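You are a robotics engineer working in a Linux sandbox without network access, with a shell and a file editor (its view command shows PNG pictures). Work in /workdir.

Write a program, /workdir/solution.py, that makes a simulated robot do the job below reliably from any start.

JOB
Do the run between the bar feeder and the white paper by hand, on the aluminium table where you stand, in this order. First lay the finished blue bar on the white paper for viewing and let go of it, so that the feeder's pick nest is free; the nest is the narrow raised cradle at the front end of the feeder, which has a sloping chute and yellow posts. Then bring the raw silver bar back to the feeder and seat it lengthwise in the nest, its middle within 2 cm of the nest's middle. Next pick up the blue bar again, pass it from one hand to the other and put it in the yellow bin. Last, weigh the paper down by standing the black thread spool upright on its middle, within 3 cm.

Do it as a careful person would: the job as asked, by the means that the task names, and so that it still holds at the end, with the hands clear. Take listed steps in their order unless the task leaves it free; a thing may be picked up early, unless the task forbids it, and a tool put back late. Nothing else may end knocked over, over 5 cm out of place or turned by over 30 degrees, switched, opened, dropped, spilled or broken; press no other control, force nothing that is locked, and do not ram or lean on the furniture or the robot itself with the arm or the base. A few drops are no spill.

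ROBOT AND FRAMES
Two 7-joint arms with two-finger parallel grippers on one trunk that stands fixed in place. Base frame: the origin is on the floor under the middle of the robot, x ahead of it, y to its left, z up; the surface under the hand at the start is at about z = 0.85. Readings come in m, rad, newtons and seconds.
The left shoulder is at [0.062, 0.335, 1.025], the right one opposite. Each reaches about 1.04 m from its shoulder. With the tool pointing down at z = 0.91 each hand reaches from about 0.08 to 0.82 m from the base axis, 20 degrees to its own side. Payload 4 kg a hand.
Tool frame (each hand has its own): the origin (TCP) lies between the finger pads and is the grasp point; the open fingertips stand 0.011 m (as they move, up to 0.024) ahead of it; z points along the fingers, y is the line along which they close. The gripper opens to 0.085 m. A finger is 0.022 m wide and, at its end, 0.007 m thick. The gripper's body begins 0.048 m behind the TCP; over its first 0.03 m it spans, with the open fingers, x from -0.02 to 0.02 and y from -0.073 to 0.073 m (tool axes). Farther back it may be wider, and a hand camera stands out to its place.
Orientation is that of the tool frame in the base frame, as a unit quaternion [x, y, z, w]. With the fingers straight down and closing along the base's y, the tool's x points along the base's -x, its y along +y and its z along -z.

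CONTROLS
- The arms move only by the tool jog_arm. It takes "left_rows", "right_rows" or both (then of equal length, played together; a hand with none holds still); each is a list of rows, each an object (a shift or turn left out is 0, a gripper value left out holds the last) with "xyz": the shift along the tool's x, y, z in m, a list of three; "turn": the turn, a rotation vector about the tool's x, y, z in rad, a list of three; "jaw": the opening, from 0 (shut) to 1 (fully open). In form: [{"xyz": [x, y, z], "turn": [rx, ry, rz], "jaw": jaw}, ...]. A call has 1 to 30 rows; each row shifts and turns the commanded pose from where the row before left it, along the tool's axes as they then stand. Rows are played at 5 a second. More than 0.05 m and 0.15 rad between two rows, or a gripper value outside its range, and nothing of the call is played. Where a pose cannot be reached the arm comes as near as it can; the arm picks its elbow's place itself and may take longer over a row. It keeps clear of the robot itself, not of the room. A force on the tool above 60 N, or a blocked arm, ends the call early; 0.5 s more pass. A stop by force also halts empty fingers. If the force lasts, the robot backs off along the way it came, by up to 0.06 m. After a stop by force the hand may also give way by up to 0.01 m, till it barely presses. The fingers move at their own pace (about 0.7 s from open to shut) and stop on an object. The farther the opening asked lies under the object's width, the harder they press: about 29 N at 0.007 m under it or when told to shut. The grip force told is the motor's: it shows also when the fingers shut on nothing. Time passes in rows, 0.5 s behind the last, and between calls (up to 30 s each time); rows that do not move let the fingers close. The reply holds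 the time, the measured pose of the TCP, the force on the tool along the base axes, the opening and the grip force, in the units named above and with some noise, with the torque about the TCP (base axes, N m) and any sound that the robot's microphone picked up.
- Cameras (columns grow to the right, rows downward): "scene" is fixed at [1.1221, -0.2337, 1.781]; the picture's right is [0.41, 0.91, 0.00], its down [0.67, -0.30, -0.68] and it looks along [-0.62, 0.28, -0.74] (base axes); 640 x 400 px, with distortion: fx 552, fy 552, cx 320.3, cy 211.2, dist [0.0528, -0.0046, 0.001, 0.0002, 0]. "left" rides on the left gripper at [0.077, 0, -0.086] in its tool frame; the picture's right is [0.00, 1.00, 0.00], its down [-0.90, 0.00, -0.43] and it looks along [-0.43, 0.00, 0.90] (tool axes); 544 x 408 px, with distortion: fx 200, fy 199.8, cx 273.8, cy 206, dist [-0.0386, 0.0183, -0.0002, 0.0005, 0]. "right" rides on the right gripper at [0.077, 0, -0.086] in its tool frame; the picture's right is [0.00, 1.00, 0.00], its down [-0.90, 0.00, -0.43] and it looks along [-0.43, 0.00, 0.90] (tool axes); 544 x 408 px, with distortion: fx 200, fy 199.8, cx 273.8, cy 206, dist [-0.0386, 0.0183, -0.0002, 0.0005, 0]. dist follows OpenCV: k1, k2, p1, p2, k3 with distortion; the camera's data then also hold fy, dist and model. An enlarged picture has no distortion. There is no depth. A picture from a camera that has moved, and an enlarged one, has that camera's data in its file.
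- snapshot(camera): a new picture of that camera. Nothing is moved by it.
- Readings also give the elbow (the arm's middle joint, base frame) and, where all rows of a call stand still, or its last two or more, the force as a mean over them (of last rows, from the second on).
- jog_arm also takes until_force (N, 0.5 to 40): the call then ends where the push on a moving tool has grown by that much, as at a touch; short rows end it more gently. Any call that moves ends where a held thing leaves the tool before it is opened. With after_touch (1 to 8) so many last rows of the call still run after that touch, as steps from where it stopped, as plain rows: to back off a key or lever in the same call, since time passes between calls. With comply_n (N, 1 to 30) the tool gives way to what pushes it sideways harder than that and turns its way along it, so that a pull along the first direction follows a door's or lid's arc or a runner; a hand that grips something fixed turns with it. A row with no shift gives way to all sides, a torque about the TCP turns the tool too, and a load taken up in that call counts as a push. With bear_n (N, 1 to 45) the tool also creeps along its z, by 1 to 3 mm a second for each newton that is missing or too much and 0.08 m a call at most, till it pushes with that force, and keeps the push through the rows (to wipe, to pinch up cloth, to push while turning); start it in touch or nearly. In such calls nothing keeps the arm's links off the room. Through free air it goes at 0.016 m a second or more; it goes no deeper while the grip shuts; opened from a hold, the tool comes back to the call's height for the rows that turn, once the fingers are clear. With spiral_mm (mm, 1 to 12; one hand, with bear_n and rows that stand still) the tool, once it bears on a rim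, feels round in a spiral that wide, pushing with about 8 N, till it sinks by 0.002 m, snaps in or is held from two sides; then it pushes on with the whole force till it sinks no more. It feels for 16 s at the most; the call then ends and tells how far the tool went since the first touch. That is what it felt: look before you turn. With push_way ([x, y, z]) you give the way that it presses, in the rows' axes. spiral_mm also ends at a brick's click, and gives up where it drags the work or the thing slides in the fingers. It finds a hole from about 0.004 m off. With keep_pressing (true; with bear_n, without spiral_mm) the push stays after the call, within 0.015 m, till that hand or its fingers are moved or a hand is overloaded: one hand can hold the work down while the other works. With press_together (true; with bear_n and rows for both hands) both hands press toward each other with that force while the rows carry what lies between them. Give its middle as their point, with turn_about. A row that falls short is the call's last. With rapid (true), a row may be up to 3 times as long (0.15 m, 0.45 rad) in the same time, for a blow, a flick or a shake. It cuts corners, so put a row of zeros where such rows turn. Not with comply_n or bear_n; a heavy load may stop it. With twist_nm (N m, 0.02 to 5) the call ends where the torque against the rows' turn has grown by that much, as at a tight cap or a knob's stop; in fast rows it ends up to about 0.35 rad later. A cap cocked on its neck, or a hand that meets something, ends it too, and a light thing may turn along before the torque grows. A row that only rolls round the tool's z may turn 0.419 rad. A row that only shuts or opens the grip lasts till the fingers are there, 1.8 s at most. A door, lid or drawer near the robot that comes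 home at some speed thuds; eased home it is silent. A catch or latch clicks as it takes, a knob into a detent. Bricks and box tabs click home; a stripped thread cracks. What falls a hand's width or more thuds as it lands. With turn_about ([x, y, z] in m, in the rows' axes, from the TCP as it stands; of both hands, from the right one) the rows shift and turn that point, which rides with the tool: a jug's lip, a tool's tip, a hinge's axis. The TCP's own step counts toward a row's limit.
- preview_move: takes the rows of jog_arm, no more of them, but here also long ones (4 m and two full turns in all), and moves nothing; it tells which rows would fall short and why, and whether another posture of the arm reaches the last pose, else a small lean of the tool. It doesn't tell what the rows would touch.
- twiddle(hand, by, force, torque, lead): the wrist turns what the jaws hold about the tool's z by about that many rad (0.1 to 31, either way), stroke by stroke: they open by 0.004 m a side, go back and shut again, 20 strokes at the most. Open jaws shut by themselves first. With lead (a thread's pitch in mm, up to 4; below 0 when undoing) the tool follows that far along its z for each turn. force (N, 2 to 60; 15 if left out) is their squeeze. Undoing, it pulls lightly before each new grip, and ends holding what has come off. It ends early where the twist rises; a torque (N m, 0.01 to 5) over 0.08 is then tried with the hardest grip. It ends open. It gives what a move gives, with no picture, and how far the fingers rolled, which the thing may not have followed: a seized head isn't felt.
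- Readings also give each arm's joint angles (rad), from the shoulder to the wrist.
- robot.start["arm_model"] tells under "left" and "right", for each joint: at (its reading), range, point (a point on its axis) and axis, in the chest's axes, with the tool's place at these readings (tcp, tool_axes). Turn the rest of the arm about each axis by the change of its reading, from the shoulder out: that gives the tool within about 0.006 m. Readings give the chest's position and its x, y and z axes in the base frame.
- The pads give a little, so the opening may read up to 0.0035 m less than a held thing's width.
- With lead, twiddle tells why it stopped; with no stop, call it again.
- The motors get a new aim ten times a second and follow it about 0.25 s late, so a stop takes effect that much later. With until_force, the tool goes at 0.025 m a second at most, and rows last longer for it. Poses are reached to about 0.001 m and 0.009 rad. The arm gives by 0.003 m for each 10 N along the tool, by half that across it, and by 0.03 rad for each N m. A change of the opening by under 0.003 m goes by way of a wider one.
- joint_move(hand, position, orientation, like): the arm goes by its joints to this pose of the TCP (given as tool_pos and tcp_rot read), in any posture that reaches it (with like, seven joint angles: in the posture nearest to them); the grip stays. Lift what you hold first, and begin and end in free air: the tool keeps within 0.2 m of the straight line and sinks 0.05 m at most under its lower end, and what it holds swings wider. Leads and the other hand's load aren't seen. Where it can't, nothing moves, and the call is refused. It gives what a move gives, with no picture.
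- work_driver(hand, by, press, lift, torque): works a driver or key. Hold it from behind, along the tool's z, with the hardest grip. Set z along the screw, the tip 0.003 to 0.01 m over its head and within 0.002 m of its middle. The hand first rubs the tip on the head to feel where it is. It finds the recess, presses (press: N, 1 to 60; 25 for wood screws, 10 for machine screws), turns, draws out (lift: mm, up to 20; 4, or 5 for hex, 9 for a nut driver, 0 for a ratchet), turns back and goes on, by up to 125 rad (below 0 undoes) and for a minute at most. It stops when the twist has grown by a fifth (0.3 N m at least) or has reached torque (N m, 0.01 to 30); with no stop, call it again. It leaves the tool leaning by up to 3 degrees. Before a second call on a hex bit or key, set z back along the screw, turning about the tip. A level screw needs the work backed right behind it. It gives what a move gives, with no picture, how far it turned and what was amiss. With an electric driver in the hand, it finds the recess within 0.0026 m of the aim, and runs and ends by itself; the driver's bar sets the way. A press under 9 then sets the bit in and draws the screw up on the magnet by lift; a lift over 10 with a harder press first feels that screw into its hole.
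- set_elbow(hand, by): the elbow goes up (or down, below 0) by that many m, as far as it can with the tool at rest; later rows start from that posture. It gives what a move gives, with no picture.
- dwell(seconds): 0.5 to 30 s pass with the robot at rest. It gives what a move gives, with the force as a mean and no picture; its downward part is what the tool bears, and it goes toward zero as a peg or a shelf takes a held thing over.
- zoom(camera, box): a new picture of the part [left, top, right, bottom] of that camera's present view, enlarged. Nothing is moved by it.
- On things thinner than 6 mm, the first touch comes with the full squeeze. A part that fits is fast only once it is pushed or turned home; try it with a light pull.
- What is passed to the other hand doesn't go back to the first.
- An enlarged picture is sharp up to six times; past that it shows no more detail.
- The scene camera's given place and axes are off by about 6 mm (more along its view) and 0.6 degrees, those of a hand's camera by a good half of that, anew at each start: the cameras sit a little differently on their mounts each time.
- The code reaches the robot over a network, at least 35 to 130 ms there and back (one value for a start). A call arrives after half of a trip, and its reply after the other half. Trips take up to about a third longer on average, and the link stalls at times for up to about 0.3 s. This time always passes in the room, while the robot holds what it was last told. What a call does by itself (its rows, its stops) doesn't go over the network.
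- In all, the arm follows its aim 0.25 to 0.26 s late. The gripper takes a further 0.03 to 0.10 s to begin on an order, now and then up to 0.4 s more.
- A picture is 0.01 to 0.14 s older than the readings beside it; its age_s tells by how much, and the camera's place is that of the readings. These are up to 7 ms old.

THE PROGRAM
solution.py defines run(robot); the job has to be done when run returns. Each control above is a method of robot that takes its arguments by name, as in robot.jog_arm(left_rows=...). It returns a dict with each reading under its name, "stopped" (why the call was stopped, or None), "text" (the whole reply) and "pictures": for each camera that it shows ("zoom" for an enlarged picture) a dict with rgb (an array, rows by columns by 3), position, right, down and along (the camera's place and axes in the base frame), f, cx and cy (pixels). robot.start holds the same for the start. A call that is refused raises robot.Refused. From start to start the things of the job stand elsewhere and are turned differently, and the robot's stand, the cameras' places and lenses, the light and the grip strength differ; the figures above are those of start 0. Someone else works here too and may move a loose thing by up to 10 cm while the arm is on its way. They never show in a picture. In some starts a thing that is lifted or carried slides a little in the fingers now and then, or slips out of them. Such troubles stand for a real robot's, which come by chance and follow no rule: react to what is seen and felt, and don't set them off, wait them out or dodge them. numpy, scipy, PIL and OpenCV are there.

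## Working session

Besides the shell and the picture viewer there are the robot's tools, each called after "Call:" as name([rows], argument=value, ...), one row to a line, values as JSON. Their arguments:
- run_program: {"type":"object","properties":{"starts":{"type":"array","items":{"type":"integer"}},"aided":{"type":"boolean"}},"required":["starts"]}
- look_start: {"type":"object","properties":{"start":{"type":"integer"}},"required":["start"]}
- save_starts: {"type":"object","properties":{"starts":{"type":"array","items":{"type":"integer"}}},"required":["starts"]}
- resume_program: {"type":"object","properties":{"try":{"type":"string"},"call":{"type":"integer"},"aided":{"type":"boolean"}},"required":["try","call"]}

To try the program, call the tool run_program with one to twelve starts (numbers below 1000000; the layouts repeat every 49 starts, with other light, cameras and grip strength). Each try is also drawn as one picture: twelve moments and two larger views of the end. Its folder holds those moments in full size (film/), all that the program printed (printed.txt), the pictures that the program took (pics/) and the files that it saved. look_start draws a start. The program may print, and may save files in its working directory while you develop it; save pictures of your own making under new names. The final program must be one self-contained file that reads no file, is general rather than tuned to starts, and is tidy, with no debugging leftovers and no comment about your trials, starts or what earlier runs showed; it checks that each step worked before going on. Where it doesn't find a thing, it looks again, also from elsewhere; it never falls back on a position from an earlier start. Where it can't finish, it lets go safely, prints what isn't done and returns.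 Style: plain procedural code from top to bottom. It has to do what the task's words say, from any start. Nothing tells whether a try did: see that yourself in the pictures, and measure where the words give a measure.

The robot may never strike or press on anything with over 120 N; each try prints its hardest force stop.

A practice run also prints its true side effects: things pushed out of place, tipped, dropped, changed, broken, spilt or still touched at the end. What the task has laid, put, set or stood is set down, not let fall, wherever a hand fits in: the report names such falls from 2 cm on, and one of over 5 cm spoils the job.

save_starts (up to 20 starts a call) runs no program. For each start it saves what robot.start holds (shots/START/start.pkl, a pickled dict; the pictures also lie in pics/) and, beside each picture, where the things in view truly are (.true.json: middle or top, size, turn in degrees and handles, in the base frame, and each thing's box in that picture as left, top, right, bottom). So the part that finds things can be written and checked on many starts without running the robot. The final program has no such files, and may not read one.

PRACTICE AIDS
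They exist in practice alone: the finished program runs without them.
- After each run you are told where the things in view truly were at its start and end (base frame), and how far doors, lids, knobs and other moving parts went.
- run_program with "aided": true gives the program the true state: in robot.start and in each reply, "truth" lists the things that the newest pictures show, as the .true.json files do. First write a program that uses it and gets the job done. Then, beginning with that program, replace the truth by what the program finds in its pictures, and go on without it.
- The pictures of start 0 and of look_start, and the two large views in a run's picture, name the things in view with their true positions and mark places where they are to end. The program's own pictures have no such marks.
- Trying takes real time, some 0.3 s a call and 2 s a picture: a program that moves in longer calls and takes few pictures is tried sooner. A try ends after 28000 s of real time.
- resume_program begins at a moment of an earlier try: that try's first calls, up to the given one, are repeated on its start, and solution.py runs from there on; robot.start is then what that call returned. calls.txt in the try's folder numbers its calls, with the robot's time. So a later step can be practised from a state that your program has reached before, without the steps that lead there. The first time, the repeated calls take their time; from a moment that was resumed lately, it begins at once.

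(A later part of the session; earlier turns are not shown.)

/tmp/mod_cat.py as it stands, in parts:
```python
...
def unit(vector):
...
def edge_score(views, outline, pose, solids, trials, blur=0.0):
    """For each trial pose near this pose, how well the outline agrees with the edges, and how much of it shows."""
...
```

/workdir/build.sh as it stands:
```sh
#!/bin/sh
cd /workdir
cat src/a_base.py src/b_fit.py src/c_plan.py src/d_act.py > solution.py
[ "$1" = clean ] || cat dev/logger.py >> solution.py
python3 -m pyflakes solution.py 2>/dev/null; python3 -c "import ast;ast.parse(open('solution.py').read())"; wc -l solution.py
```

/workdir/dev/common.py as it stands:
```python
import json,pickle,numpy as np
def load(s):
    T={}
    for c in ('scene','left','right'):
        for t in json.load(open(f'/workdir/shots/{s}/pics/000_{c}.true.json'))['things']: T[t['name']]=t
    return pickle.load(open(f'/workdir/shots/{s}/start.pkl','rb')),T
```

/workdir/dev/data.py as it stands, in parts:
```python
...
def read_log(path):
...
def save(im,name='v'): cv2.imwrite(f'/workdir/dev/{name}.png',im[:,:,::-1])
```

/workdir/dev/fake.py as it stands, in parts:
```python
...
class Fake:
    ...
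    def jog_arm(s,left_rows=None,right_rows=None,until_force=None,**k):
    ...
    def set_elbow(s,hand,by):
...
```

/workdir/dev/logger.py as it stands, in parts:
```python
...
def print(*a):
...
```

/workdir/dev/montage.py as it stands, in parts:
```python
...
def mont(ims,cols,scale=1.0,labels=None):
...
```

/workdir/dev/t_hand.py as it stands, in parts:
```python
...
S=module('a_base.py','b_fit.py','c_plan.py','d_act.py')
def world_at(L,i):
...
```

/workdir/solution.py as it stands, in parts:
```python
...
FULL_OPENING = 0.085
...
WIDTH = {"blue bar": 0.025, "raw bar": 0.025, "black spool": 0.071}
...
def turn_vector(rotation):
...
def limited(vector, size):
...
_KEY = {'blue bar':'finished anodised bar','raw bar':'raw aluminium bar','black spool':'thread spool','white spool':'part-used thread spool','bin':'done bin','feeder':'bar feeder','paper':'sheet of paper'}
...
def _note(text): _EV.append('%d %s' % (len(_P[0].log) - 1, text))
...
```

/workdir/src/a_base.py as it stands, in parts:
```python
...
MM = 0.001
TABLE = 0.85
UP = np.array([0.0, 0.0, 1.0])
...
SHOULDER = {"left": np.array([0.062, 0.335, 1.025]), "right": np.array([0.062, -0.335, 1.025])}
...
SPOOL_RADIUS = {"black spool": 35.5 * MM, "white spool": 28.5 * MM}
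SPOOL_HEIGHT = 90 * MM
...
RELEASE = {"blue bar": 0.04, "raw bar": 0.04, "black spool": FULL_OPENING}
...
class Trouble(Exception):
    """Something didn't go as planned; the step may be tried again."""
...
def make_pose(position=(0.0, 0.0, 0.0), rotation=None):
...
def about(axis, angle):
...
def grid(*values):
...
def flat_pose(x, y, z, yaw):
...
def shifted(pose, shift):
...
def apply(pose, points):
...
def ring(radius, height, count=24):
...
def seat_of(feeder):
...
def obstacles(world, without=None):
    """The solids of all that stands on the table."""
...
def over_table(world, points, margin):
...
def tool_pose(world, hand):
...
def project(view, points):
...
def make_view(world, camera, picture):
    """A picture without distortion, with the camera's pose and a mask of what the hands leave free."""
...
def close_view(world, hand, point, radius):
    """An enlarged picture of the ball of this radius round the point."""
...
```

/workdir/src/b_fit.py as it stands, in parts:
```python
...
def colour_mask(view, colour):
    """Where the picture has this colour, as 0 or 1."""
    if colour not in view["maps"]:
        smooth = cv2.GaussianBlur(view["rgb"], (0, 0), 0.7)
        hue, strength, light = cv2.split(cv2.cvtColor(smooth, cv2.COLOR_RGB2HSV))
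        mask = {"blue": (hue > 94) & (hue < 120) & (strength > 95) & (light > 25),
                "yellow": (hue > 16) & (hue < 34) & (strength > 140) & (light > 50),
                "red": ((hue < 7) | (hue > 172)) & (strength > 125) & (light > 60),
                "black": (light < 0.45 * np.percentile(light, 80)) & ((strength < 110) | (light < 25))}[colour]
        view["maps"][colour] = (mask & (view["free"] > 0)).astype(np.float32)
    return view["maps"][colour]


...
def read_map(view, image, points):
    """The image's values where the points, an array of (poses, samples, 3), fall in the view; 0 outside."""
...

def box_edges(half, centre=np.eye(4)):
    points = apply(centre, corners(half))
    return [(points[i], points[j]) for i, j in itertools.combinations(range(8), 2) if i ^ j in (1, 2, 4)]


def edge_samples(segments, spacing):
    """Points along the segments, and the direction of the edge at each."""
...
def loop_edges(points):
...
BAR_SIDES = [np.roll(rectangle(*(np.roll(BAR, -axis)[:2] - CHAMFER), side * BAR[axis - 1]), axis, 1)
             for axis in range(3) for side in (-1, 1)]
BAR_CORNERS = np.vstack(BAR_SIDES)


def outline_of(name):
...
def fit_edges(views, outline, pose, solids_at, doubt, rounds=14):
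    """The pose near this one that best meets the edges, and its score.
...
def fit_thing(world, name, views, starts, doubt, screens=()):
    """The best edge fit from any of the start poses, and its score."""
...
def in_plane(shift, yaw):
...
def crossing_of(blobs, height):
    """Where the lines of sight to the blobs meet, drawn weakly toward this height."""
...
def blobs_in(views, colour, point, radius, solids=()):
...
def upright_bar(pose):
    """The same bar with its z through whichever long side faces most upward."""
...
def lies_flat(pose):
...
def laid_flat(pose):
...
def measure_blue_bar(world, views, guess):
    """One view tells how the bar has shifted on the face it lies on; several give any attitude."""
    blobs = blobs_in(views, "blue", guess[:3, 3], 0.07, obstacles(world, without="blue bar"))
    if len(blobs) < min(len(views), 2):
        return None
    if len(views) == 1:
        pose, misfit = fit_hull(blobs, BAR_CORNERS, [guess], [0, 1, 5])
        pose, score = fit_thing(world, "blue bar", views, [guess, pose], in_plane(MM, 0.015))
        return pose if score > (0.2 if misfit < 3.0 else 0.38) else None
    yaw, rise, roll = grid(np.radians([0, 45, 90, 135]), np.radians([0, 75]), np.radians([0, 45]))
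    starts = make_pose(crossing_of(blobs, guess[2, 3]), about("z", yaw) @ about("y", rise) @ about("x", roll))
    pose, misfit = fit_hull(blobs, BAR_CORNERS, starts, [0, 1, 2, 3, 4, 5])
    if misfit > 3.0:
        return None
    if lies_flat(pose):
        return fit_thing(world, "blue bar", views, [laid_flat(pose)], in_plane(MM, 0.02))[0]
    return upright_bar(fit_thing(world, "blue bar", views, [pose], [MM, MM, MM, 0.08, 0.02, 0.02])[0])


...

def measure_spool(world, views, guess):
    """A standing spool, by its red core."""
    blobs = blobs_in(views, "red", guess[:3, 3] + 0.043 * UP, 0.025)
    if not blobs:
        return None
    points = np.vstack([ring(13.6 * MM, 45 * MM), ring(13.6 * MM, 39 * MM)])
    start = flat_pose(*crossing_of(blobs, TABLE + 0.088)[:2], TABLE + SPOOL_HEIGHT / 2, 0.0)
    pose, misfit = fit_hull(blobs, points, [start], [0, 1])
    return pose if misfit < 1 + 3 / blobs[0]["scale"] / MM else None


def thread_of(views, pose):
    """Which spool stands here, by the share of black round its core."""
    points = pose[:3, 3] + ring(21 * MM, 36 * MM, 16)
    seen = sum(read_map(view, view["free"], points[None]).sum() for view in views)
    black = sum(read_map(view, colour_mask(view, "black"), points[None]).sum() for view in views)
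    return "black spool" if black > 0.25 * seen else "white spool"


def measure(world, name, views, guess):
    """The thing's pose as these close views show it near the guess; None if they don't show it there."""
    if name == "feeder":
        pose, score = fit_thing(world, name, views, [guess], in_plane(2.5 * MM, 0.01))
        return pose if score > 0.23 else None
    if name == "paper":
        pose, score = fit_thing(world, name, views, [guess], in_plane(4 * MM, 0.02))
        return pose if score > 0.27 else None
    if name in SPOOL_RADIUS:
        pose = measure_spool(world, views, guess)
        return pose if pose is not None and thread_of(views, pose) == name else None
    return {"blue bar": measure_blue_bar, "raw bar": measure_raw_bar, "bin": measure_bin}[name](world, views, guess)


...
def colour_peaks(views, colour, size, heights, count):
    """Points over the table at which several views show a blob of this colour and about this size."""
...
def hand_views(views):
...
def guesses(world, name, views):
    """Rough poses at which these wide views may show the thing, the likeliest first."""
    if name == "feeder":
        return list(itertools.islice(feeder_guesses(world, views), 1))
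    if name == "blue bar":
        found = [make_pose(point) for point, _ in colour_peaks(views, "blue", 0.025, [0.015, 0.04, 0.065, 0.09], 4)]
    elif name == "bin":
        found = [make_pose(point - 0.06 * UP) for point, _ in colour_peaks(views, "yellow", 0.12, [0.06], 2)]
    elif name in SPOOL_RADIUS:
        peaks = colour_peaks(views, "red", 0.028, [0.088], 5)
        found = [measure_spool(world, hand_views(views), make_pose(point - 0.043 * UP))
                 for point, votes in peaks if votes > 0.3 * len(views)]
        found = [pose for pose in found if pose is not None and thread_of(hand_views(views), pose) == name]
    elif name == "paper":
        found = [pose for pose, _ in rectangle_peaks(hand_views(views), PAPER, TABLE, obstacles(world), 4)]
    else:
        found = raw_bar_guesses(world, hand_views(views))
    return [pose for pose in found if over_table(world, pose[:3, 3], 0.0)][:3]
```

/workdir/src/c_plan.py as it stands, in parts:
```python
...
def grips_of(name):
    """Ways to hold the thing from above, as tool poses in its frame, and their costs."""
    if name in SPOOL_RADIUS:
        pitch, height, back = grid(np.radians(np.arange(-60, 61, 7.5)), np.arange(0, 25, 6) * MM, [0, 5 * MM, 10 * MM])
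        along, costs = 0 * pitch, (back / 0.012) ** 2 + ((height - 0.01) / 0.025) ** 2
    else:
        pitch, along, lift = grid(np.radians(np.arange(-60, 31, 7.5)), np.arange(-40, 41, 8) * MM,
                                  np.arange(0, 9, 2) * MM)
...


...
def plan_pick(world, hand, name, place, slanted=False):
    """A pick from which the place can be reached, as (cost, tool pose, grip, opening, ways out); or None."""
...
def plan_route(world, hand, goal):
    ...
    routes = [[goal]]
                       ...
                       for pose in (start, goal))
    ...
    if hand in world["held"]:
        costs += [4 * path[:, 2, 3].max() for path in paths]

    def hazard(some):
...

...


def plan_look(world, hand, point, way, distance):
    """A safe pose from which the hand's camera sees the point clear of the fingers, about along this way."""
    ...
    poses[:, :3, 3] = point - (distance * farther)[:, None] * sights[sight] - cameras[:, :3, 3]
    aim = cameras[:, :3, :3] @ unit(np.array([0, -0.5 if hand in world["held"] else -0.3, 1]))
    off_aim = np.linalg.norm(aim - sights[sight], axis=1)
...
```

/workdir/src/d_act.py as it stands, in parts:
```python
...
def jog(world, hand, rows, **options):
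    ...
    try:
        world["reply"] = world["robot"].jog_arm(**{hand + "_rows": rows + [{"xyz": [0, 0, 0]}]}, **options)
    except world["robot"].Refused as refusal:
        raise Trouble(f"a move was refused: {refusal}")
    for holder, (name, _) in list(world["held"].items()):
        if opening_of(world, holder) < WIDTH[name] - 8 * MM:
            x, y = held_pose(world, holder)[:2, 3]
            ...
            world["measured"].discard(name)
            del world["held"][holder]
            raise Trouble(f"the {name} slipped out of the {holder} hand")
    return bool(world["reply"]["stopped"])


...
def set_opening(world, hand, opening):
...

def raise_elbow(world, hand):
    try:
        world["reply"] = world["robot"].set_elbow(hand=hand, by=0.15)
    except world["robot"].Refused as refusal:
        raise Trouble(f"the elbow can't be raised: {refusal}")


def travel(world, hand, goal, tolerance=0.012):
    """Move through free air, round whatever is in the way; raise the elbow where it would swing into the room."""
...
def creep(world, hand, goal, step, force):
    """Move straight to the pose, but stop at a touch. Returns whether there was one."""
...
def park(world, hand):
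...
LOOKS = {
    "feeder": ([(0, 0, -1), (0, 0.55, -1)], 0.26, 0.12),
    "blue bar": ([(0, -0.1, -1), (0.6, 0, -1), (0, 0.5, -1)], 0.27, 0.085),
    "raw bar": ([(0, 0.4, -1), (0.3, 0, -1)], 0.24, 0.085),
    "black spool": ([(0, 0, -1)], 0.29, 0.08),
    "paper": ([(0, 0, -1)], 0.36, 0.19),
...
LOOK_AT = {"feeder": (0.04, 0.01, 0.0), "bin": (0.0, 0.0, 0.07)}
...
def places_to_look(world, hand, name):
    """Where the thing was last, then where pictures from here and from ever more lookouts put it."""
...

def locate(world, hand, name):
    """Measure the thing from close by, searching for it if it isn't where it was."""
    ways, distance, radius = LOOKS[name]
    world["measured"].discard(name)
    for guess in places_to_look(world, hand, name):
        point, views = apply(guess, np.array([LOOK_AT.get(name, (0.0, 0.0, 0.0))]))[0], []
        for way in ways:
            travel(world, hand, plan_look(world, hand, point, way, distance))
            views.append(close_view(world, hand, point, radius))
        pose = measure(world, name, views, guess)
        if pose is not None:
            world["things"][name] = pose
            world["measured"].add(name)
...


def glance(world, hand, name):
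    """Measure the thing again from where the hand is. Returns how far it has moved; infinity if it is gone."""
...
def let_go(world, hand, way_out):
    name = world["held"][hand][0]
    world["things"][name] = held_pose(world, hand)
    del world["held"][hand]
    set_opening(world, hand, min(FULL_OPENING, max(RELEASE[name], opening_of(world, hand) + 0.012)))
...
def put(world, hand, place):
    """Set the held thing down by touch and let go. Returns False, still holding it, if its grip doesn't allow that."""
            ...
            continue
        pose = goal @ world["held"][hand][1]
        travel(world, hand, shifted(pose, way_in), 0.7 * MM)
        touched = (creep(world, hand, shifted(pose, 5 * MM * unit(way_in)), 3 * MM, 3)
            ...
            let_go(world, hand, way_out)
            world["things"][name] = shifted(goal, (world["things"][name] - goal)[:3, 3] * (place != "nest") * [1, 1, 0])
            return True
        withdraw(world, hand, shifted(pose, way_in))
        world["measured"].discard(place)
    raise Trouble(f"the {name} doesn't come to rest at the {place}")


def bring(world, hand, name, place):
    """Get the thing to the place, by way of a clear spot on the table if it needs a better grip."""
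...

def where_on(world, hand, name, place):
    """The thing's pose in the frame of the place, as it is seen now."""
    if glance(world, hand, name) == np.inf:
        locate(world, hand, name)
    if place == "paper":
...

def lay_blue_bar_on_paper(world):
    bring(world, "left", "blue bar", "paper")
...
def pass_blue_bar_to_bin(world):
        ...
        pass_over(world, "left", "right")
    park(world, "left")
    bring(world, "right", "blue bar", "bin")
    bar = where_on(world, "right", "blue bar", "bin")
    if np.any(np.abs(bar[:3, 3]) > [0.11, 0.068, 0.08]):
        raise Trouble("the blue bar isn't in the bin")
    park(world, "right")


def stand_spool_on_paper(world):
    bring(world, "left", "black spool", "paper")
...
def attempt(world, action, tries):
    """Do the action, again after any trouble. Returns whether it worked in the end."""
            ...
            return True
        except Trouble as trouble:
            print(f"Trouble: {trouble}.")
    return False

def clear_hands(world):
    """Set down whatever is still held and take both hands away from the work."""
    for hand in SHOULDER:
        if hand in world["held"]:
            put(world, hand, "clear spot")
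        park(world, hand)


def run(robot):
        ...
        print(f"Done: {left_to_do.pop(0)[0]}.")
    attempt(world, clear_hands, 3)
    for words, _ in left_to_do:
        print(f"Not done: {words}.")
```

View /workdir/dev/v.png

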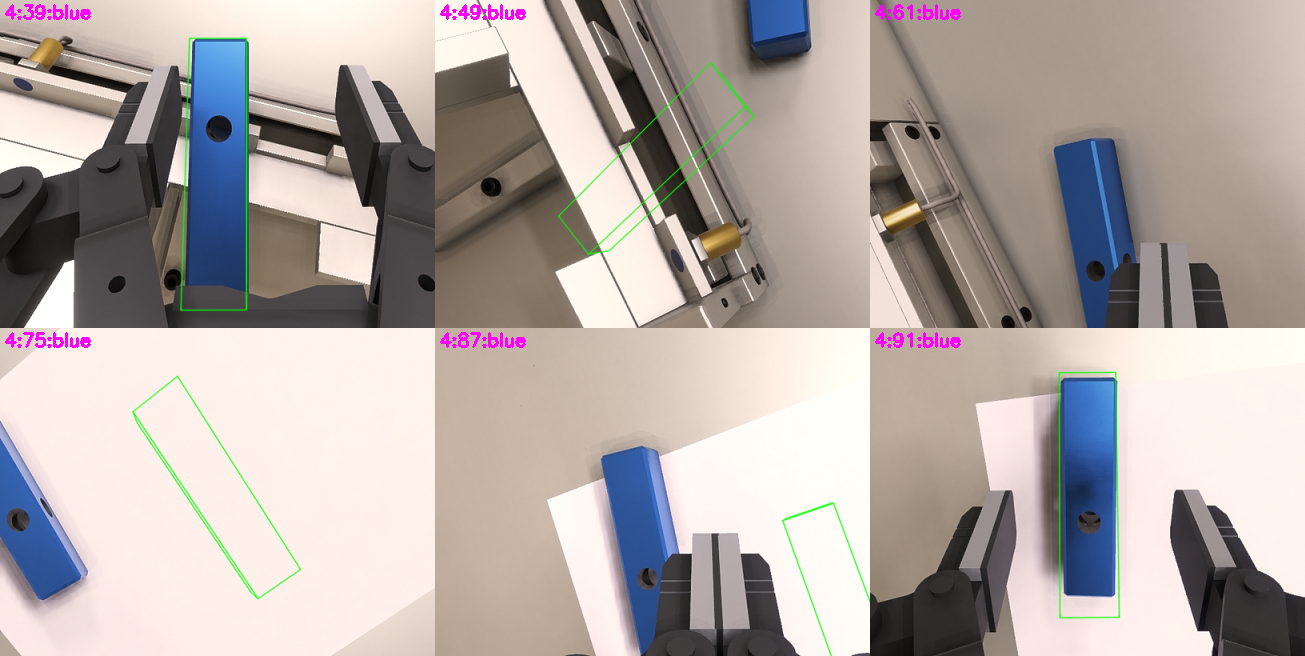

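```bash
cd /workdir && python3 - <<'E'
def sub(f,a,b):
    s=open(f).read(); assert s.count(a)==1,(f,a,s.count(a)); open(f,'w').write(s.replace(a,b))
B='src/b_fit.py';C='src/c_plan.py';D='src/d_act.py';A='src/a_base.py'
sub(B,'''def measure_spool(world, views, guess):
    """A standing spool, by its red core."""
''','''def standing_spool(views, name, guess):
    """A standing spool is found by its red core, and told from the other by the thread round that."""
''')
sub(B,'''    return pose if misfit < 1 + 3 / blobs[0]["scale"] / MM else None


def thread_of(views, pose):
    """Which spool stands here, by the share of black round its core."""
    points = pose[:3, 3] + ring(21 * MM, 36 * MM, 16)
    seen = sum(read_map(view, view["free"], points[None]).sum() for view in views)
    black = sum(read_map(view, colour_mask(view, "black"), points[None]).sum() for view in views)
    return "black spool" if black > 0.25 * seen else "white spool"
''','''    black = share_of(views, "black", apply(pose, ring(21 * MM, 36 * MM))) > 0.35
    return pose if misfit < 1 + 3 / blobs[0]["scale"] / MM and black == (name == "black spool") else None


def lying_spool(world, views, guess):
    """The black spool on its side is found by its contour; its foot is the end with the wider red disc."""
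    blobs = blobs_in(views, "black", guess[:3, 3], 0.05)
    if not blobs:
        return None
    radius, others = SPOOL_RADIUS["black spool"], obstacles(world, without="black spool")

    def fit(start, shift, yaw):
        order = cv2.convexHull(project(views[0], apply(start, THREAD)).astype(np.float32), returnPoints=False)
        contour = edge_samples(loop_edges(THREAD[order[:, 0]]), 4 * MM)
        return fit_edges(views[:1], contour, start, lambda pose: others, [0, shift, shift, yaw, 0, 0], rounds=10)

    x, y, yaw = grid((-0.015, 0.015), (-0.015, 0.015), np.radians(np.arange(0, 180, 30)))
    middle = crossing_of(blobs, TABLE + radius)
    starts = flat_pose(middle[0] + x, middle[1] + y, TABLE + radius, yaw) @ make_pose(rotation=about("y", np.pi / 2))
    pose = max((fit(start, 8 * MM, 0.15) for start in starts), key=lambda found: found[1])[0]
    ends = [pose, pose @ make_pose(rotation=about("x", np.pi))]
    wide, narrow = (np.column_stack(grid((-3, 0, 3), (-y, y), (-45, -43, -41))) * MM for y in (17, 11))
    foot = [2 * share_of(views, "red", apply(end, wide)) - share_of(views, "red", apply(end, narrow)) for end in ends]
    pose, score = fit(ends[np.argmax(foot)], 3 * MM, 0.05)
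    return pose if score > 0.3 and share_of(views, "black", apply(pose, 0.7 * THREAD)) > 0.7 else None


def measure_spool(world, views, guess):
    pose = standing_spool(views, "black spool", guess) if guess[2, 2] > 0.7 or len(views) > 1 else None
    return lying_spool(world, views, guess) if pose is None else pose
''')
sub(B,'''def box_edges(''','''def share_of(views, colour, points):
    """What share of the points show this colour, of those that the hands leave in sight."""
    seen = sum(read_map(view, view["free"], points[None]).sum() for view in views)
    return sum(read_map(view, colour_mask(view, colour), points[None]).sum() for view in views) / max(seen, 1)


def box_edges(''')
sub(B,'''BAR_CORNERS = np.vstack(BAR_SIDES)
''','''BAR_CORNERS = np.vstack(BAR_SIDES)
THREAD = np.vstack([ring(radius, z, 32) for radius, z in ((31.5, -41), (35.5, -37), (35.5, 31), (30, 35))]) * MM
''')
sub(B,'''    if name in SPOOL_RADIUS:
        pose = measure_spool(world, views, guess)
        return pose if pose is not None and thread_of(views, pose) == name else None
    return {"blue bar": measure_blue_bar, "raw bar": measure_raw_bar, "bin": measure_bin}[name](world, views, guess)
''','''    return {"blue bar": measure_blue_bar, "raw bar": measure_raw_bar, "black spool": measure_spool,
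            "bin": measure_bin}[name](world, views, guess)
''')
sub(B,'''        found = [measure_spool(world, hand_views(views), make_pose(point - 0.043 * UP))
                 for point, votes in peaks if votes > 0.3 * len(views)]
        found = [pose for pose in found if pose is not None and thread_of(hand_views(views), pose) == name]
''','''        found = [standing_spool(hand_views(views), name, make_pose(point - 0.043 * UP))
                 for point, votes in peaks if votes > 0.3 * len(views)]
        if name == "black spool":
            found += [make_pose(point) for point, _ in colour_peaks(views, "black", 0.06, [SPOOL_HEIGHT / 2], 4)]
''')
sub(B,'''    return [pose for pose in found if over_table(world, pose[:3, 3], 0.0)][:3]''','''    return [pose for pose in found if pose is not None and over_table(world, pose[:3, 3], 0.0)][:3]''')
sub(B,'''    if lies_flat(pose):
        return fit_thing(world, "blue bar", views, [laid_flat(pose)], in_plane(MM, 0.02))[0]
    return upright_bar(fit_thing(world, "blue bar", views, [pose], [MM, MM, MM, 0.08, 0.02, 0.02])[0])
''','''    flat, flat_score = fit_thing(world, "blue bar", views, [laid_flat(pose)], in_plane(2 * MM, 0.03))
    pose, score = fit_thing(world, "blue bar", views, [pose], [MM, MM, MM, 0.08, 0.02, 0.02])
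    return flat if lies_flat(pose) or flat_score > score else upright_bar(pose)
''')
sub(C,'''grid(np.radians(np.arange(-60, 61, 7.5)), np.arange(0, 25, 6) * MM, [0, 5 * MM, 10 * MM])''','''grid(np.radians(np.arange(-75, 76, 7.5)), np.arange(0, 25, 6) * MM, [0, 5 * MM, 10 * MM])''')
sub(C,'''np.array([0, -0.5 if hand in world["held"] else -0.3, 1])''','''np.array([0, -0.5 if hand in world["held"] else -0.38, 1])''')
sub(D,'''            del world["held"][holder]
''','''            del world["held"][holder]
            set_opening(world, holder, RELEASE[name])
''')
sub(D,'''    "black spool": ([(0, 0, -1)], 0.29, 0.08),''','''    "black spool": ([(0.4, -0.25, -1), (0.1, 0.45, -1)], 0.29, 0.09),''')
sub(D,'''def locate(world, hand, name):
    """Measure the thing from close by, searching for it if it isn't where it was."""
    ways, distance, radius = LOOKS[name]
    world["measured"].discard(name)
    for guess in places_to_look(world, hand, name):
        point, views = apply(guess, np.array([LOOK_AT.get(name, (0.0, 0.0, 0.0))]))[0], []
        for way in ways:
            travel(world, hand, plan_look(world, hand, point, way, distance))
            views.append(close_view(world, hand, point, radius))
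        pose = measure(world, name, views, guess)
        if pose is not None:
''','''def look_closely(world, hand, name, guess):
    ways, distance, radius = LOOKS[name]
    point, views = apply(guess, np.array([LOOK_AT.get(name, (0.0, 0.0, 0.0))]))[0], []
    for way in ways:
        travel(world, hand, plan_look(world, hand, point, way, distance))
        views.append(close_view(world, hand, point, radius))
    return measure(world, name, views, guess)


def locate(world, hand, name):
    """Measure the thing from close by, searching for it if it isn't where it was."""
    world["measured"].discard(name)
    for guess in places_to_look(world, hand, name):
        pose = look_closely(world, hand, name, guess)
        if pose is not None and np.linalg.norm((pose - guess)[:3, 3]) > 0.04:
            pose = look_closely(world, hand, name, pose)
        if pose is not None:
''')
E
cd dev && cat > t_lying.py <<'E'
from t_hand import *
import time
np.set_printoptions(suppress=True,precision=2)
L=read_log('/workdir/runs/009_start16')
V={}
for i in (178,179,180,182,184,186,191,202,226):
    n,kw,r,t=L[i];w=world_at(L,i);V[i]=S.make_view(w,kw['camera'],list(r['pictures'].values())[0])
w=world_at(L,178);g=w['things']['black spool']
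f=S.fit_edges;sc=[0]
def ff(*a,**k):
    r=f(*a,**k);sc[0]=r[1];return r
S.fit_edges=ff
for vs in ([178],[202],[180],[180,182],[186],[191],[178,191]):
    t=time.time();p=S.measure(w,'black spool',[V[i] for i in vs],g)
    print(vs,None if p is None else ((p[:3,3]-[.56,.105,.8855])*1e3,p[:3,2]),'%.2f %.1fs'%(sc[0],time.time()-t))
for vs in ([179,180],[179,180,182,184]):
    print([p[:3,3] for p in S.guesses(w,'black spool',[V[i] for i in vs])])
E
OMP_NUM_THREADS=1 python3 t_lying.py
```

```text
[178] (array([-3.87,  6.72,  0.  ]), array([-0.52,  0.85,  0.  ])) 0.43 2.8s
[202] (array([-4.07,  7.08,  0.  ]), array([-0.52,  0.85,  0.  ])) 0.43 2.7s
[180] (array([-3.89,  7.38,  0.  ]), array([-0.51,  0.86,  0.  ])) 0.54 2.7s
[180, 182] (array([-3.89,  7.38,  0.  ]), array([-0.51,  0.86,  0.  ])) 0.54 2.6s
[186] (array([-0.66,  3.66,  0.  ]), array([ 0.5 , -0.87, -0.  ])) 0.57 2.7s
[191] (array([-6.09,  3.34,  0.  ]), array([-0.52,  0.86,  0.  ])) 0.63 2.8s
[178, 191] (array([-1.34,  2.4 ,  0.  ]), array([ 0.52, -0.86, -0.  ])) 0.36 2.6s
[array([0.57, 0.11, 0.9 ])]
[array([0.56, 0.11, 0.9 ]), array([0.79, 0.26, 0.9 ])]
```

```bash
cd /workdir/dev && cat > t_lying2.py <<'E'
from t_hand import *
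np.set_printoptions(suppress=True,precision=2)
L=read_log('/workdir/runs/009_start16')
P=S.make_pose([.56,.105,.8855],S.about('z',np.radians(-59.5))@S.about('y',np.pi/2))
ims=[]
for i in (178,180,182,186,191,195):
    n,kw,r,t=L[i];w=world_at(L,i);v=S.make_view(w,kw['camera'],list(r['pictures'].values())[0])
    c=S.project(v,P[:3,3]);h=v['f']*.085/np.linalg.norm(v['pose'][:3,3]-P[:3,3]);k=300/h
    M=np.array([[k,0,300-k*c[0]],[0,k,300-k*c[1]]]);im=cv2.warpAffine(v['rgb'],M,(600,600),flags=cv2.INTER_CUBIC)
    m=(cv2.warpAffine(S.colour_mask(v,'red'),M,(600,600))>.5).astype(np.uint8)
    im=(255*(im/255.)**.7).astype(np.uint8);im[(m-cv2.erode(m,np.ones((3,3))))>0]=(255,255,0)
    for u in S.project(v,S.apply(P,S.THREAD)): cv2.circle(im,tuple((M@np.r_[u,1]).astype(int)),1,(0,255,0),-1)
    ims.append(im)
    hsv=cv2.cvtColor(v['rgb'],cv2.COLOR_RGB2HSV)
    u=S.project(v,S.apply(P,np.array([[0,.015,-.045],[0,-.015,-.045],[-.015,0,-.045]]))).astype(int)
    print(i,[hsv[min(b,407),a] for a,b in u])
save(mont(ims,3,.75,list('abcdef')))
E
OMP_NUM_THREADS=1 python3 t_lying2.py
```

```text
178 [array([  5, 134, 131], dtype=uint8), array([  6, 116, 138], dtype=uint8), array([  3, 200,  56], dtype=uint8)]
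180 [array([  6, 142, 113], dtype=uint8), array([  5, 137, 110], dtype=uint8), array([  4, 157,  78], dtype=uint8)]
182 [array([  6, 129,  87], dtype=uint8), array([  6, 126,  93], dtype=uint8), array([  7, 139,  57], dtype=uint8)]
186 [array([  2, 177, 105], dtype=uint8), array([  4, 169, 107], dtype=uint8), array([  4, 168,  85], dtype=uint8)]
191 [array([13, 68, 34], dtype=uint8), array([13, 69, 26], dtype=uint8), array([13, 70, 33], dtype=uint8)]
195 [array([11, 60, 34], dtype=uint8), array([13, 64, 28], dtype=uint8), array([15, 75, 34], dtype=uint8)]
```

View /workdir/dev/v.png

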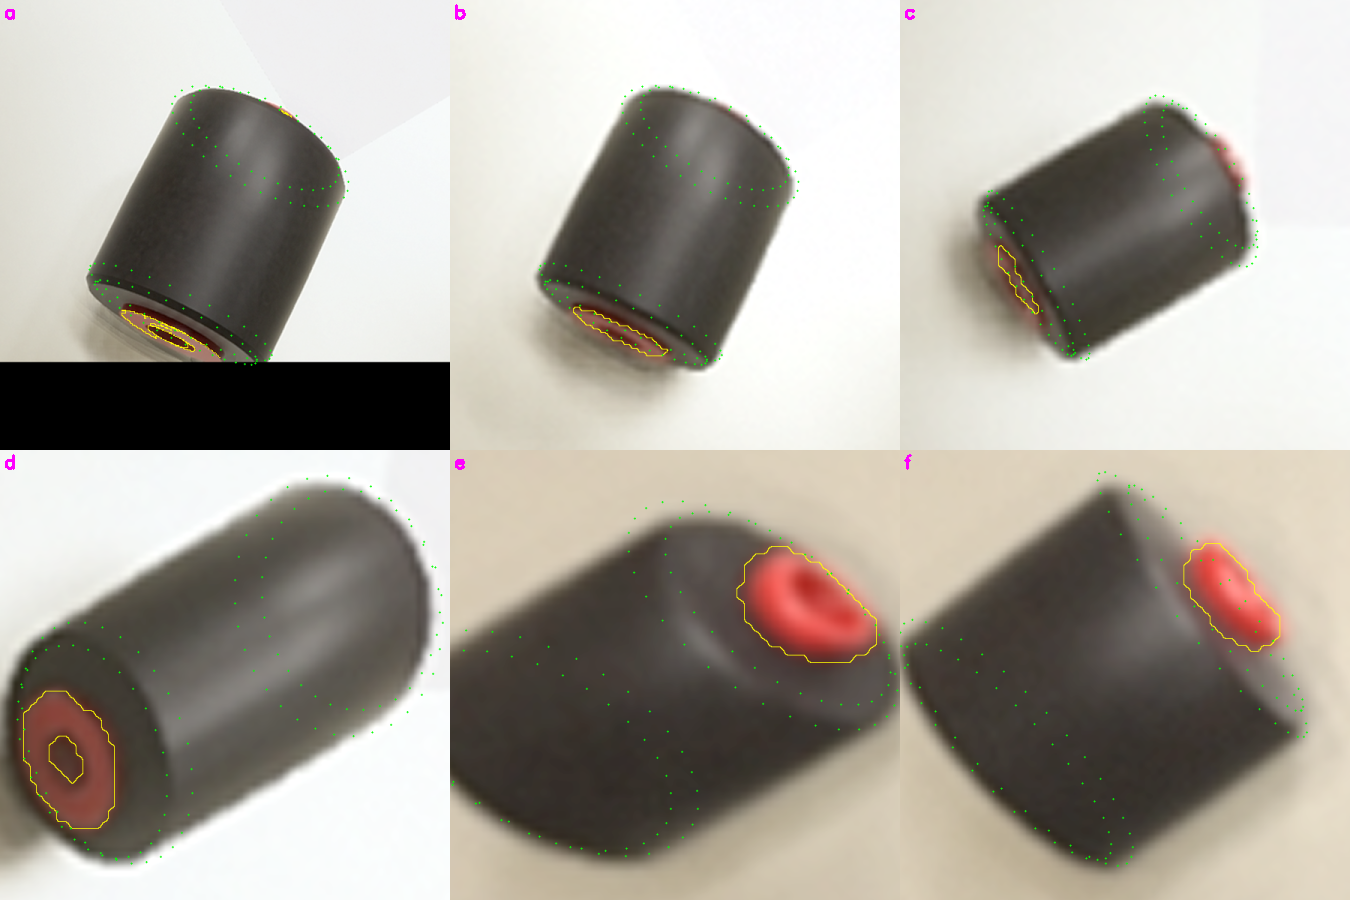

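```bash
cd /workdir/dev && cat > t_lying3.py <<'E'
from t_hand import *
from scipy.optimize import differential_evolution
np.set_printoptions(suppress=True,precision=2)
L=read_log('/workdir/runs/009_start16')
P=S.make_pose([.56,.105,.8855],S.about('z',np.radians(-59.5))@S.about('y',np.pi/2))
V=[]
for i in (178,180,182,186,191,195):
    n,kw,r,t=L[i];w=world_at(L,i);V.append(S.make_view(w,kw['camera'],list(r['pictures'].values())[0]))
def pts(p): return np.vstack([S.ring(r*1e-3,z*1e-3,32) for r,z in ((p[0],p[1]),(p[7],p[2]),(p[3],p[4]),(p[5],p[6]))])
dy,dz=S.grid([-1e-3,0,1e-3],[-1e-3,0,1e-3]);TR=P@S.make_pose(np.column_stack([0*dy,dy,dz]))
def f(p):
    T=pts(p);s=0
    for v in V:
        o=cv2.convexHull(S.project(v,S.apply(P,T)).astype(np.float32),returnPoints=False)[:,0]
        a,b=T[o],np.roll(T[o],1,0);l=np.linalg.norm(a-b,axis=1);cum=np.r_[0,np.cumsum(l)];u=np.linspace(0,cum[-1],90,endpoint=False);k=np.searchsorted(cum,u,'right')-1
        q=a[k]+(b-a)[k]*((u-cum[k])/l[k])[:,None]
        s+=S.edge_score([v],(q,S.unit(b-a)[k]),P,[],TR).max()
    return -s/len(V)
r=differential_evolution(f,[(28,35),(-43,-38),(-39,-33),(30,35.5),(22,32),(20,32),(30,38),(34.5,36)],maxiter=30,popsize=8,seed=0,polish=False);print(r.x,r.fun)
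E
OMP_NUM_THREADS=1 python3 t_lying3.py
```

```text
[ 33.1  -42.84 -37.49  34.84  28.68  30.78  33.72  35.12] -0.568143871320939
```

```bash
cd /workdir && python3 - <<'E'
def sub(f,a,b):
    s=open(f).read(); assert s.count(a)==1,(f,a,s.count(a)); open(f,'w').write(s.replace(a,b))
B='src/b_fit.py'
sub(B,'((hue < 7) | (hue > 172)) & (strength > 125) & (light > 60)','((hue < 9) | (hue > 171)) & (strength > 105) & (light > 45)')
sub(B,'((31.5, -41), (35.5, -37), (35.5, 31), (30, 35))]) * MM','((32.5, -42), (35.3, -37), (34.5, 29), (30, 34))]) * MM')
sub(B,'''    ends = [pose, pose @ make_pose(rotation=about("x", np.pi))]
    wide, narrow = (np.column_stack(grid((-3, 0, 3), (-y, y), (-45, -43, -41))) * MM for y in (17, 11))
    foot = [2 * share_of(views, "red", apply(end, wide)) - share_of(views, "red", apply(end, narrow)) for end in ends]
    pose, score = fit(ends[np.argmax(foot)], 3 * MM, 0.05)
''','''    ends = pose, pose @ make_pose([0, 0, -8 * MM], about("x", np.pi))
    width, end = max((red_width(view, ends[end]), end) for view in views for end in (0, 1))
    pose, score = fit(ends[end if width > 33.5 * MM else 1 - end], 3 * MM, 0.05)
''')
sub(B,'''def lying_spool(''','''def red_width(view, pose):
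    """How wide the red shows at the lower end of a spool in this pose."""
    across = unit(np.cross(pose[:3, 2], pose[:3, 3] - view["pose"][:3, 3]))
    y, z = np.meshgrid(np.arange(-25, 26) * MM, np.arange(-54, -41, 2) * MM)
    points = pose[:3, 3] + y[..., None] * across + z[..., None] * pose[:3, 2]
    return read_map(view, colour_mask(view, "red"), points).max(0).sum() * MM


def lying_spool(''')
E
cd dev && sed -i 's/^for vs in (\[178\]/rw=S.red_width\ndef rr(*a):\n    r=rw(*a);print("%.0f"%(r*1e3),end=" ");return r\nS.red_width=rr\nfor vs in ([178]/' t_lying.py && OMP_NUM_THREADS=1 python3 t_lying.py; cat > t_spool.py <<'E'
from t_hand import *
np.set_printoptions(suppress=True,precision=1)
for run in sorted(glob.glob('/workdir/runs/009_*'))+sorted(glob.glob('/workdir/runs/008_*')):
    L=read_log(run);T={};V=[];out=[]
    for i,(n,kw,r,t) in enumerate(L[:30]):
        for x in r.get('truth',[]): T[x['name']]=x
    w0=world_at(L,30)
    for i,(n,kw,r,t) in enumerate(L[:20]):
        if n=='snapshot': w=world_at(L,i);w['mount']=w0['mount'];V.append(S.make_view(w,kw['camera'],list(r['pictures'].values())[0]))
    for nm,k in (('black spool','thread spool'),('white spool','part-used thread spool')):
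        out.append([np.round((p[:3,3]-T[k]['centre'])*1e3)[:2].tolist() for p in S.guesses(w0,nm,V)])
    print(run[14:],out,flush=True)
E
OMP_NUM_THREADS=1 python3 t_spool.py
```

```text
0 39 [178] (array([ 0.23, -0.54,  0.  ]), array([ 0.51, -0.86, -0.  ])) 0.43 2.4s
0 38 [202] (array([-0.02,  0.01,  0.  ]), array([ 0.51, -0.86, -0.  ])) 0.43 2.3s
0 39 [180] (array([0.09, 0.77, 0.  ]), array([ 0.5 , -0.86, -0.  ])) 0.57 2.3s
0 39 7 36 [180, 182] (array([0.1 , 0.77, 0.  ]), array([ 0.5 , -0.87, -0.  ])) 0.57 2.4s
0 43 [186] (array([0.41, 2.19, 0.  ]), array([ 0.51, -0.86, -0.  ])) 0.61 2.3s
35 0 [191] (array([-6.69,  5.18,  0.  ]), array([-0.51,  0.86,  0.  ])) 0.66 2.3s
0 39 35 0 [178, 191] (array([ 0.23, -0.53,  0.  ]), array([ 0.51, -0.86, -0.  ])) 0.43 2.0s
[array([0.57, 0.11, 0.9 ])]
[array([0.56, 0.11, 0.9 ]), array([0.79, 0.26, 0.9 ])]
009_start0 [[[3.0, 0.0], [0.0, -17.0], [234.0, -179.0]], [[1.0, 2.0]]]
009_start1 [[[0.0, -4.0], [1.0, -23.0], [349.0, -95.0]], [[-0.0, 3.0]]]
009_start13 [[[2.0, 0.0], [253.0, -259.0], [325.0, -133.0]], [[-1.0, 6.0]]]
009_start16 [[[-1.0, -1.0]], [[-2.0, -0.0]]]
009_start18 [[[1.0, 2.0], [0.0, 0.0], [162.0, 120.0]], [[2.0, 1.0]]]
009_start2 [[[2.0, 1.0], [2.0, -11.0]], [[1.0, 1.0]]]
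009_start21 [[[-0.0, -1.0], [-4.0, -7.0], [374.0, -55.0]], [[-6.0, 3.0]]]
009_start32 [[[4.0, -0.0], [8.0, 0.0], [224.0, -18.0]], [[-1.0, -2.0]]]
009_start35 [[[0.0, 1.0], [1.0, 2.0], [217.0, -16.0]], [[-1.0, 4.0]]]
009_start4 [[[2.0, 0.0], [312.0, -193.0]], [[2.0, 2.0]]]
009_start6 [[[-0.0, -3.0], [2.0, -23.0], [236.0, -197.0]], [[2.0, 1.0]]]
009_start8 [[[1.0, 2.0], [228.0, -117.0], [12.0, -69.0]], [[-1.0, -1.0]]]
008_start0 [[[3.0, -1.0], [0.0, -17.0], [234.0, -179.0]], [[2.0, 1.0]]]
008_start1 [[[1.0, -3.0], [1.0, -17.0], [271.0, -197.0]], [[-1.0, 2.0]]]
008_start10 [[[2.0, 1.0], [-4.0, -17.0], [200.0, -65.0]], [[-1.0, -1.0]]]
008_start12 [[[0.0, 1.0], [3.0, -19.0], [345.0, -289.0]], [[1.0, 1.0]]]
008_start13 [[[3.0, 0.0], [253.0, -259.0], [325.0, -133.0]], [[-1.0, 7.0]]]
008_start16 [[[-0.0, -2.0], [22.0, -66.0], [334.0, -30.0]], [[-2.0, -2.0]]]
008_start17 [[[-1.0, -0.0], [344.0, -133.0], [302.0, -247.0]], [[-1.0, -1.0]]]
008_start18 [[[1.0, 1.0], [0.0, 0.0], [162.0, 114.0]], [[3.0, -0.0]]]
008_start19 [[[1.0, 1.0], [-2.0, -21.0]], [[1.0, 0.0]]]
008_start21 [[[-1.0, -1.0], [-4.0, -7.0], [374.0, -55.0]], [[-4.0, 3.0]]]
008_start26 [[[0.0, -1.0], [288.0, -137.0], [402.0, -179.0]], [[-0.0, 0.0]]]
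008_start3 [[[2.0, 1.0], [259.0, -219.0], [-5.0, -15.0]], [[2.0, 1.0]]]
```

```bash
cd /workdir && python3 - <<'E'
def sub(f,a,b):
    s=open(f).read(); assert s.count(a)==1,(f,a,s.count(a)); open(f,'w').write(s.replace(a,b))
B='src/b_fit.py';C='src/c_plan.py';D='src/d_act.py';A='src/a_base.py'
sub(B,'width > 33.5 * MM','width > 34 * MM')
sub(C,'''        costs += [4 * path[:, 2, 3].max() for path in paths]
''','''        costs += [4 * path[:, 2, 3].max() + 0.1 * np.sum(~over_table(world, path[:, :3, 3], 0.06)) for path in paths]
''')
sub(D,'''    name = world["held"][hand][0]
    for _ in range(5):
        if place in''','''    name, aside = world["held"][hand][0], np.zeros(3)
    for _ in range(6):
        if place in''')
sub(D,'''        pose = goal @ world["held"][hand][1]
        travel(world, hand, shifted(pose, way_in), 0.7 * MM)''','''        pose = shifted(goal, aside) @ world["held"][hand][1]
        travel(world, hand, shifted(pose, way_in), 0.7 * MM)''')
sub(D,'''        world["measured"].discard(place)
    raise''','''        world["measured"].discard(place)
        if place == "nest":  # the chute's wall, uphill, is met sooner than the lip, downhill
            aside += seat_of(world["things"]["feeder"])[:3, 1] * (-1.5 if short > 0.019 else 1.5) * MM
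    raise''')
sub(D,'''    park(world, "left")
    bring(world, "right", "blue bar", "bin")
    bar = where_on(world, "right", "blue bar", "bin")
    if np.any(np.abs(bar[:3, 3]) > [0.11, 0.068, 0.08]):
        raise Trouble("the blue bar isn't in the bin")
    park(world, "right")
''','''    park(world, "left")
    if "right" not in world["held"] and in_bin(world) and not plan_pick(world, "right", "blue bar", "bin"):
        print("The blue bar lies in the bin where the fingers can't take it again.")
    else:
        bring(world, "right", "blue bar", "bin")
        if not in_bin(world):
            raise Trouble("the blue bar isn't in the bin")
    park(world, "right")
''')
sub(D,'''def where_on(world, hand, name, place):
    """The thing's pose in the frame of the place, as it is seen now."""
    if glance(world, hand, name) == np.inf:
''','''def where_on(world, hand, name, place):
    """The thing's pose in the frame of the place, as it is seen now."""
    if name not in world["measured"] or glance(world, hand, name) == np.inf:
''')
sub(D,'''            world["things"][name] = shifted(goal, (world["things"][name] - goal)[:3, 3] * (place != "nest") * [1, 1, 0])
            return True
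''','''            world["things"][name] = goal
            world["measured"].add(name)
            return True
''')
sub(D,'''def lay_blue_bar_on_paper(world):''','''def in_bin(world):
    return np.all(np.abs(where_on(world, "right", "blue bar", "bin")[:3, 3]) < [0.11, 0.068, 0.08])


def lay_blue_bar_on_paper(world):''')
sub(D,'''        except Trouble as trouble:
''','''        except (Trouble, world["robot"].Refused, ArithmeticError, ValueError, cv2.error) as trouble:
''')
sub(D,'''    try:
        world["reply"] = world["robot"].jog_arm(**{hand + "_rows": rows + [{"xyz": [0, 0, 0]}]}, **options)
    except world["robot"].Refused as refusal:
        raise Trouble(f"a move was refused: {refusal}")
''','''    world["reply"] = world["robot"].jog_arm(**{hand + "_rows": rows + [{"xyz": [0, 0, 0]}]}, **options)
''')
sub(D,'''def raise_elbow(world, hand):
    try:
        world["reply"] = world["robot"].set_elbow(hand=hand, by=0.15)
    except world["robot"].Refused as refusal:
        raise Trouble(f"the elbow can't be raised: {refusal}")


''','')
sub(D,'''            raise_elbow(world, hand)
''','''            world["reply"] = world["robot"].set_elbow(hand=hand, by=0.15)
''')
sub(D,'''def clear_hands(world):
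    """Set down whatever is still held and take both hands away from the work."""
    for hand in SHOULDER:
        if hand in world["held"]:
            put(world, hand, "clear spot")
        park(world, hand)
''','''def free_hands(world):
    for hand in list(world["held"]):
        put(world, hand, "clear spot")


def clear_hands(world):
    """Lower whatever is still held till it rests, let go, and take both hands away from the work."""
    for hand in SHOULDER:
        if hand in world["held"]:
            height = tool_pose(world, hand)[2, 3] - TABLE
            creep(world, hand, shifted(tool_pose(world, hand), -height * UP), 3 * MM, 4)
            let_go(world, hand, 0.08 * UP)
        park(world, hand)
''')
sub(D,'''    attempt(world, clear_hands, 3)
''','''    attempt(world, free_hands, 2)
    attempt(world, clear_hands, 3)
''')
E
sed -n '/^def put/,/^def bring/p' src/d_act.py; grep -n "Refused" dev/*.py | head
```

```text
def put(world, hand, place):
    """Set the held thing down by touch and let go. Returns False, still holding it, if its grip doesn't allow that."""
    name, aside = world["held"][hand][0], np.zeros(3)
    for _ in range(6):
        if place in ("paper", "bin") and place not in world["measured"]:
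            locate(world, hand, place)
        placing = workable_placing(world, hand, name, place, world["held"][hand][1][None], np.zeros(1))
        if not placing:
            return False
        goal, (way_out, way_in) = placing[2:]
        travel(world, hand, shifted(goal, way_in) @ world["held"][hand][1], 2 * MM)
        if check_grip(world, hand) > 4 * MM or (place == "bin" and glance(world, hand, "bin") > 8 * MM):
            continue
        pose = shifted(goal, aside) @ world["held"][hand][1]
        travel(world, hand, shifted(pose, way_in), 0.7 * MM)
        touched = (creep(world, hand, shifted(pose, 5 * MM * unit(way_in)), 3 * MM, 3)
                   or creep(world, hand, shifted(pose, -18 * MM * unit(way_in)), MM, 2.5))
        short = (tool_pose(world, hand) - pose)[:3, 3] @ unit(way_in)
        print("put", name, place, touched, round(short * 1000, 1), world["reply"][hand + "_force"])
        if touched and short < (0.007 if place == "nest" else 0.018):
            let_go(world, hand, way_out)
            world["things"][name] = goal
            world["measured"].add(name)
            return True
        withdraw(world, hand, shifted(pose, way_in))
        world["measured"].discard(place)
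        if place == "nest":  # the chute's wall, uphill, is met sooner than the lip, downhill
            aside += seat_of(world["things"]["feeder"])[:3, 1] * (-1.5 if short > 0.019 else 1.5) * MM
    raise Trouble(f"the {name} doesn't come to rest at the {place}")


def bring(world, hand, name, place):
dev/fake.py:12:    class Refused(Exception): pass
dev/logger.py:16:        s._r = robot; s.start = robot.start; s.Refused = robot.Refused; s.log = []
```

```bash
cd /workdir && cat > dev/dropper.py <<'E'


# ---- development: deliberate drops
_DROPS = dict(DROPS_SPEC)
_rng = [None]; _REF = []
_follow = follow
def follow(world, hand, poses, **options):
    name = world["held"].get(hand, (None,))[0]
    stack = [f.name for f in _tb.extract_stack()]
    if _rng[0] is None: _rng[0] = np.random.default_rng(int(abs(world["robot"].start["left_tool_pos"][0]) * 1e4) + SEED)
    if name and _DROPS.get(name, 0) > 0 and 'put' in stack and 'travel' in stack and 'locate' not in stack and len(poses) > 4:
        nest = world["things"]["feeder"][:3, 3]
        d = np.linalg.norm(poses[:, :2, 3] - nest[:2], axis=1)
        ok = np.flatnonzero(d < (0.085 if name == 'raw bar' else 0.07)) if 'bar' in name else np.arange(1, len(poses) - 1)
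        if 'bin' in ''.join(stack): ok = np.flatnonzero(np.linalg.norm(poses[:, :2, 3] - world["things"]["bin"][:2, 3], axis=1) < .13)
        if len(ok):
            _DROPS[name] -= 1; k = int(_rng[0].choice(ok))
            if k > 5: _follow(world, hand, poses[:k - 4]); poses = poses[k - 4:]; k = 4
            chain = [tool_pose(world, hand), *poses[:k + 3]]
            steps = [np.linalg.inv(a) @ b for a, b in zip(chain, chain[1:])]
            rows = [{"xyz": limited(s[:3, 3], 0.049), "turn": limited(turn_vector(s[:3, :3]), 0.149)} for s in steps]
            rows[k]["jaw"] = min(1.0, (WIDTH[name] + 0.012) / FULL_OPENING)
            rows += [{"xyz": [0, 0, 0]}] * 3
            world["reply"] = world["robot"].jog_arm(**{hand + "_rows": rows})
            _note('DROP ' + name)
            try: set_opening(world, hand, 0.0)
            except Trouble:
                if name == 'raw bar':
                    for pose, point, radius in _REF: travel(world, hand, pose, MM); extra_view(world, hand, point, radius)
                    point = np.array(_TRUTH[_KEY[name]]['centre']) + _rng[0].normal(0, .008, 3)
                    for way in LOOKS['blue bar'][0]:
                        travel(world, hand, plan_look(world, hand, point, way, .27)); extra_view(world, hand, point, .1)
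                    _note('landed %s %s' % (np.round((np.array(_TRUTH[_KEY[name]]['centre']) - nest) * 1e3), {k: v for k, v in _TRUTH[_KEY[name]].items() if k in ('yaw', 'tilt')}))
                raise
            return False
    return _follow(world, hand, poses, **options)
_close_view = close_view
def extra_view(*a): return _close_view(*a)
def close_view(world, hand, point, radius):
    if radius == LOOKS['feeder'][2]: _REF.append((tool_pose(world, hand), point, radius))
    return _close_view(world, hand, point, radius)
def attempt(world, action, tries):
    bad = 0
    for _ in range(tries):
        try:
            action(world); return True
        except Trouble as trouble:
            print(f"Trouble: {trouble}.")
            bad += 'found' in str(trouble) or 'safe grip' in str(trouble)
            if bad > 1: break
    return action is not survey
STEPS = [STEPS[i] for i in STEP_LIST]
E
cat > dev/build_drop.sh <<'E'
#!/bin/sh
cd /workdir; ./build.sh
echo "DROPS_SPEC=$1; STEP_LIST=$2; SEED=${3:-0}" >> solution.py; cat dev/dropper.py >> solution.py; python3 -m pyflakes solution.py
E
chmod +x dev/build_drop.sh; dev/build_drop.sh "{'raw bar':3,'black spool':3}" "[0,1,2,4]"; cd dev; OMP_NUM_THREADS=1 timeout 500 python3 fake.py '[0]' v
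```

```text
1638 solution.py
0 48s c85 q3 0.8 sw 37 blue>paper:p-15a0 | raw >nest:p-15a-8 | blue>other:p-15a-32 | HO p-15a0 z[ 0.  -0.7 -0.7] | blac>paper:p-15a4
python3.13: No module named pyflakes
```

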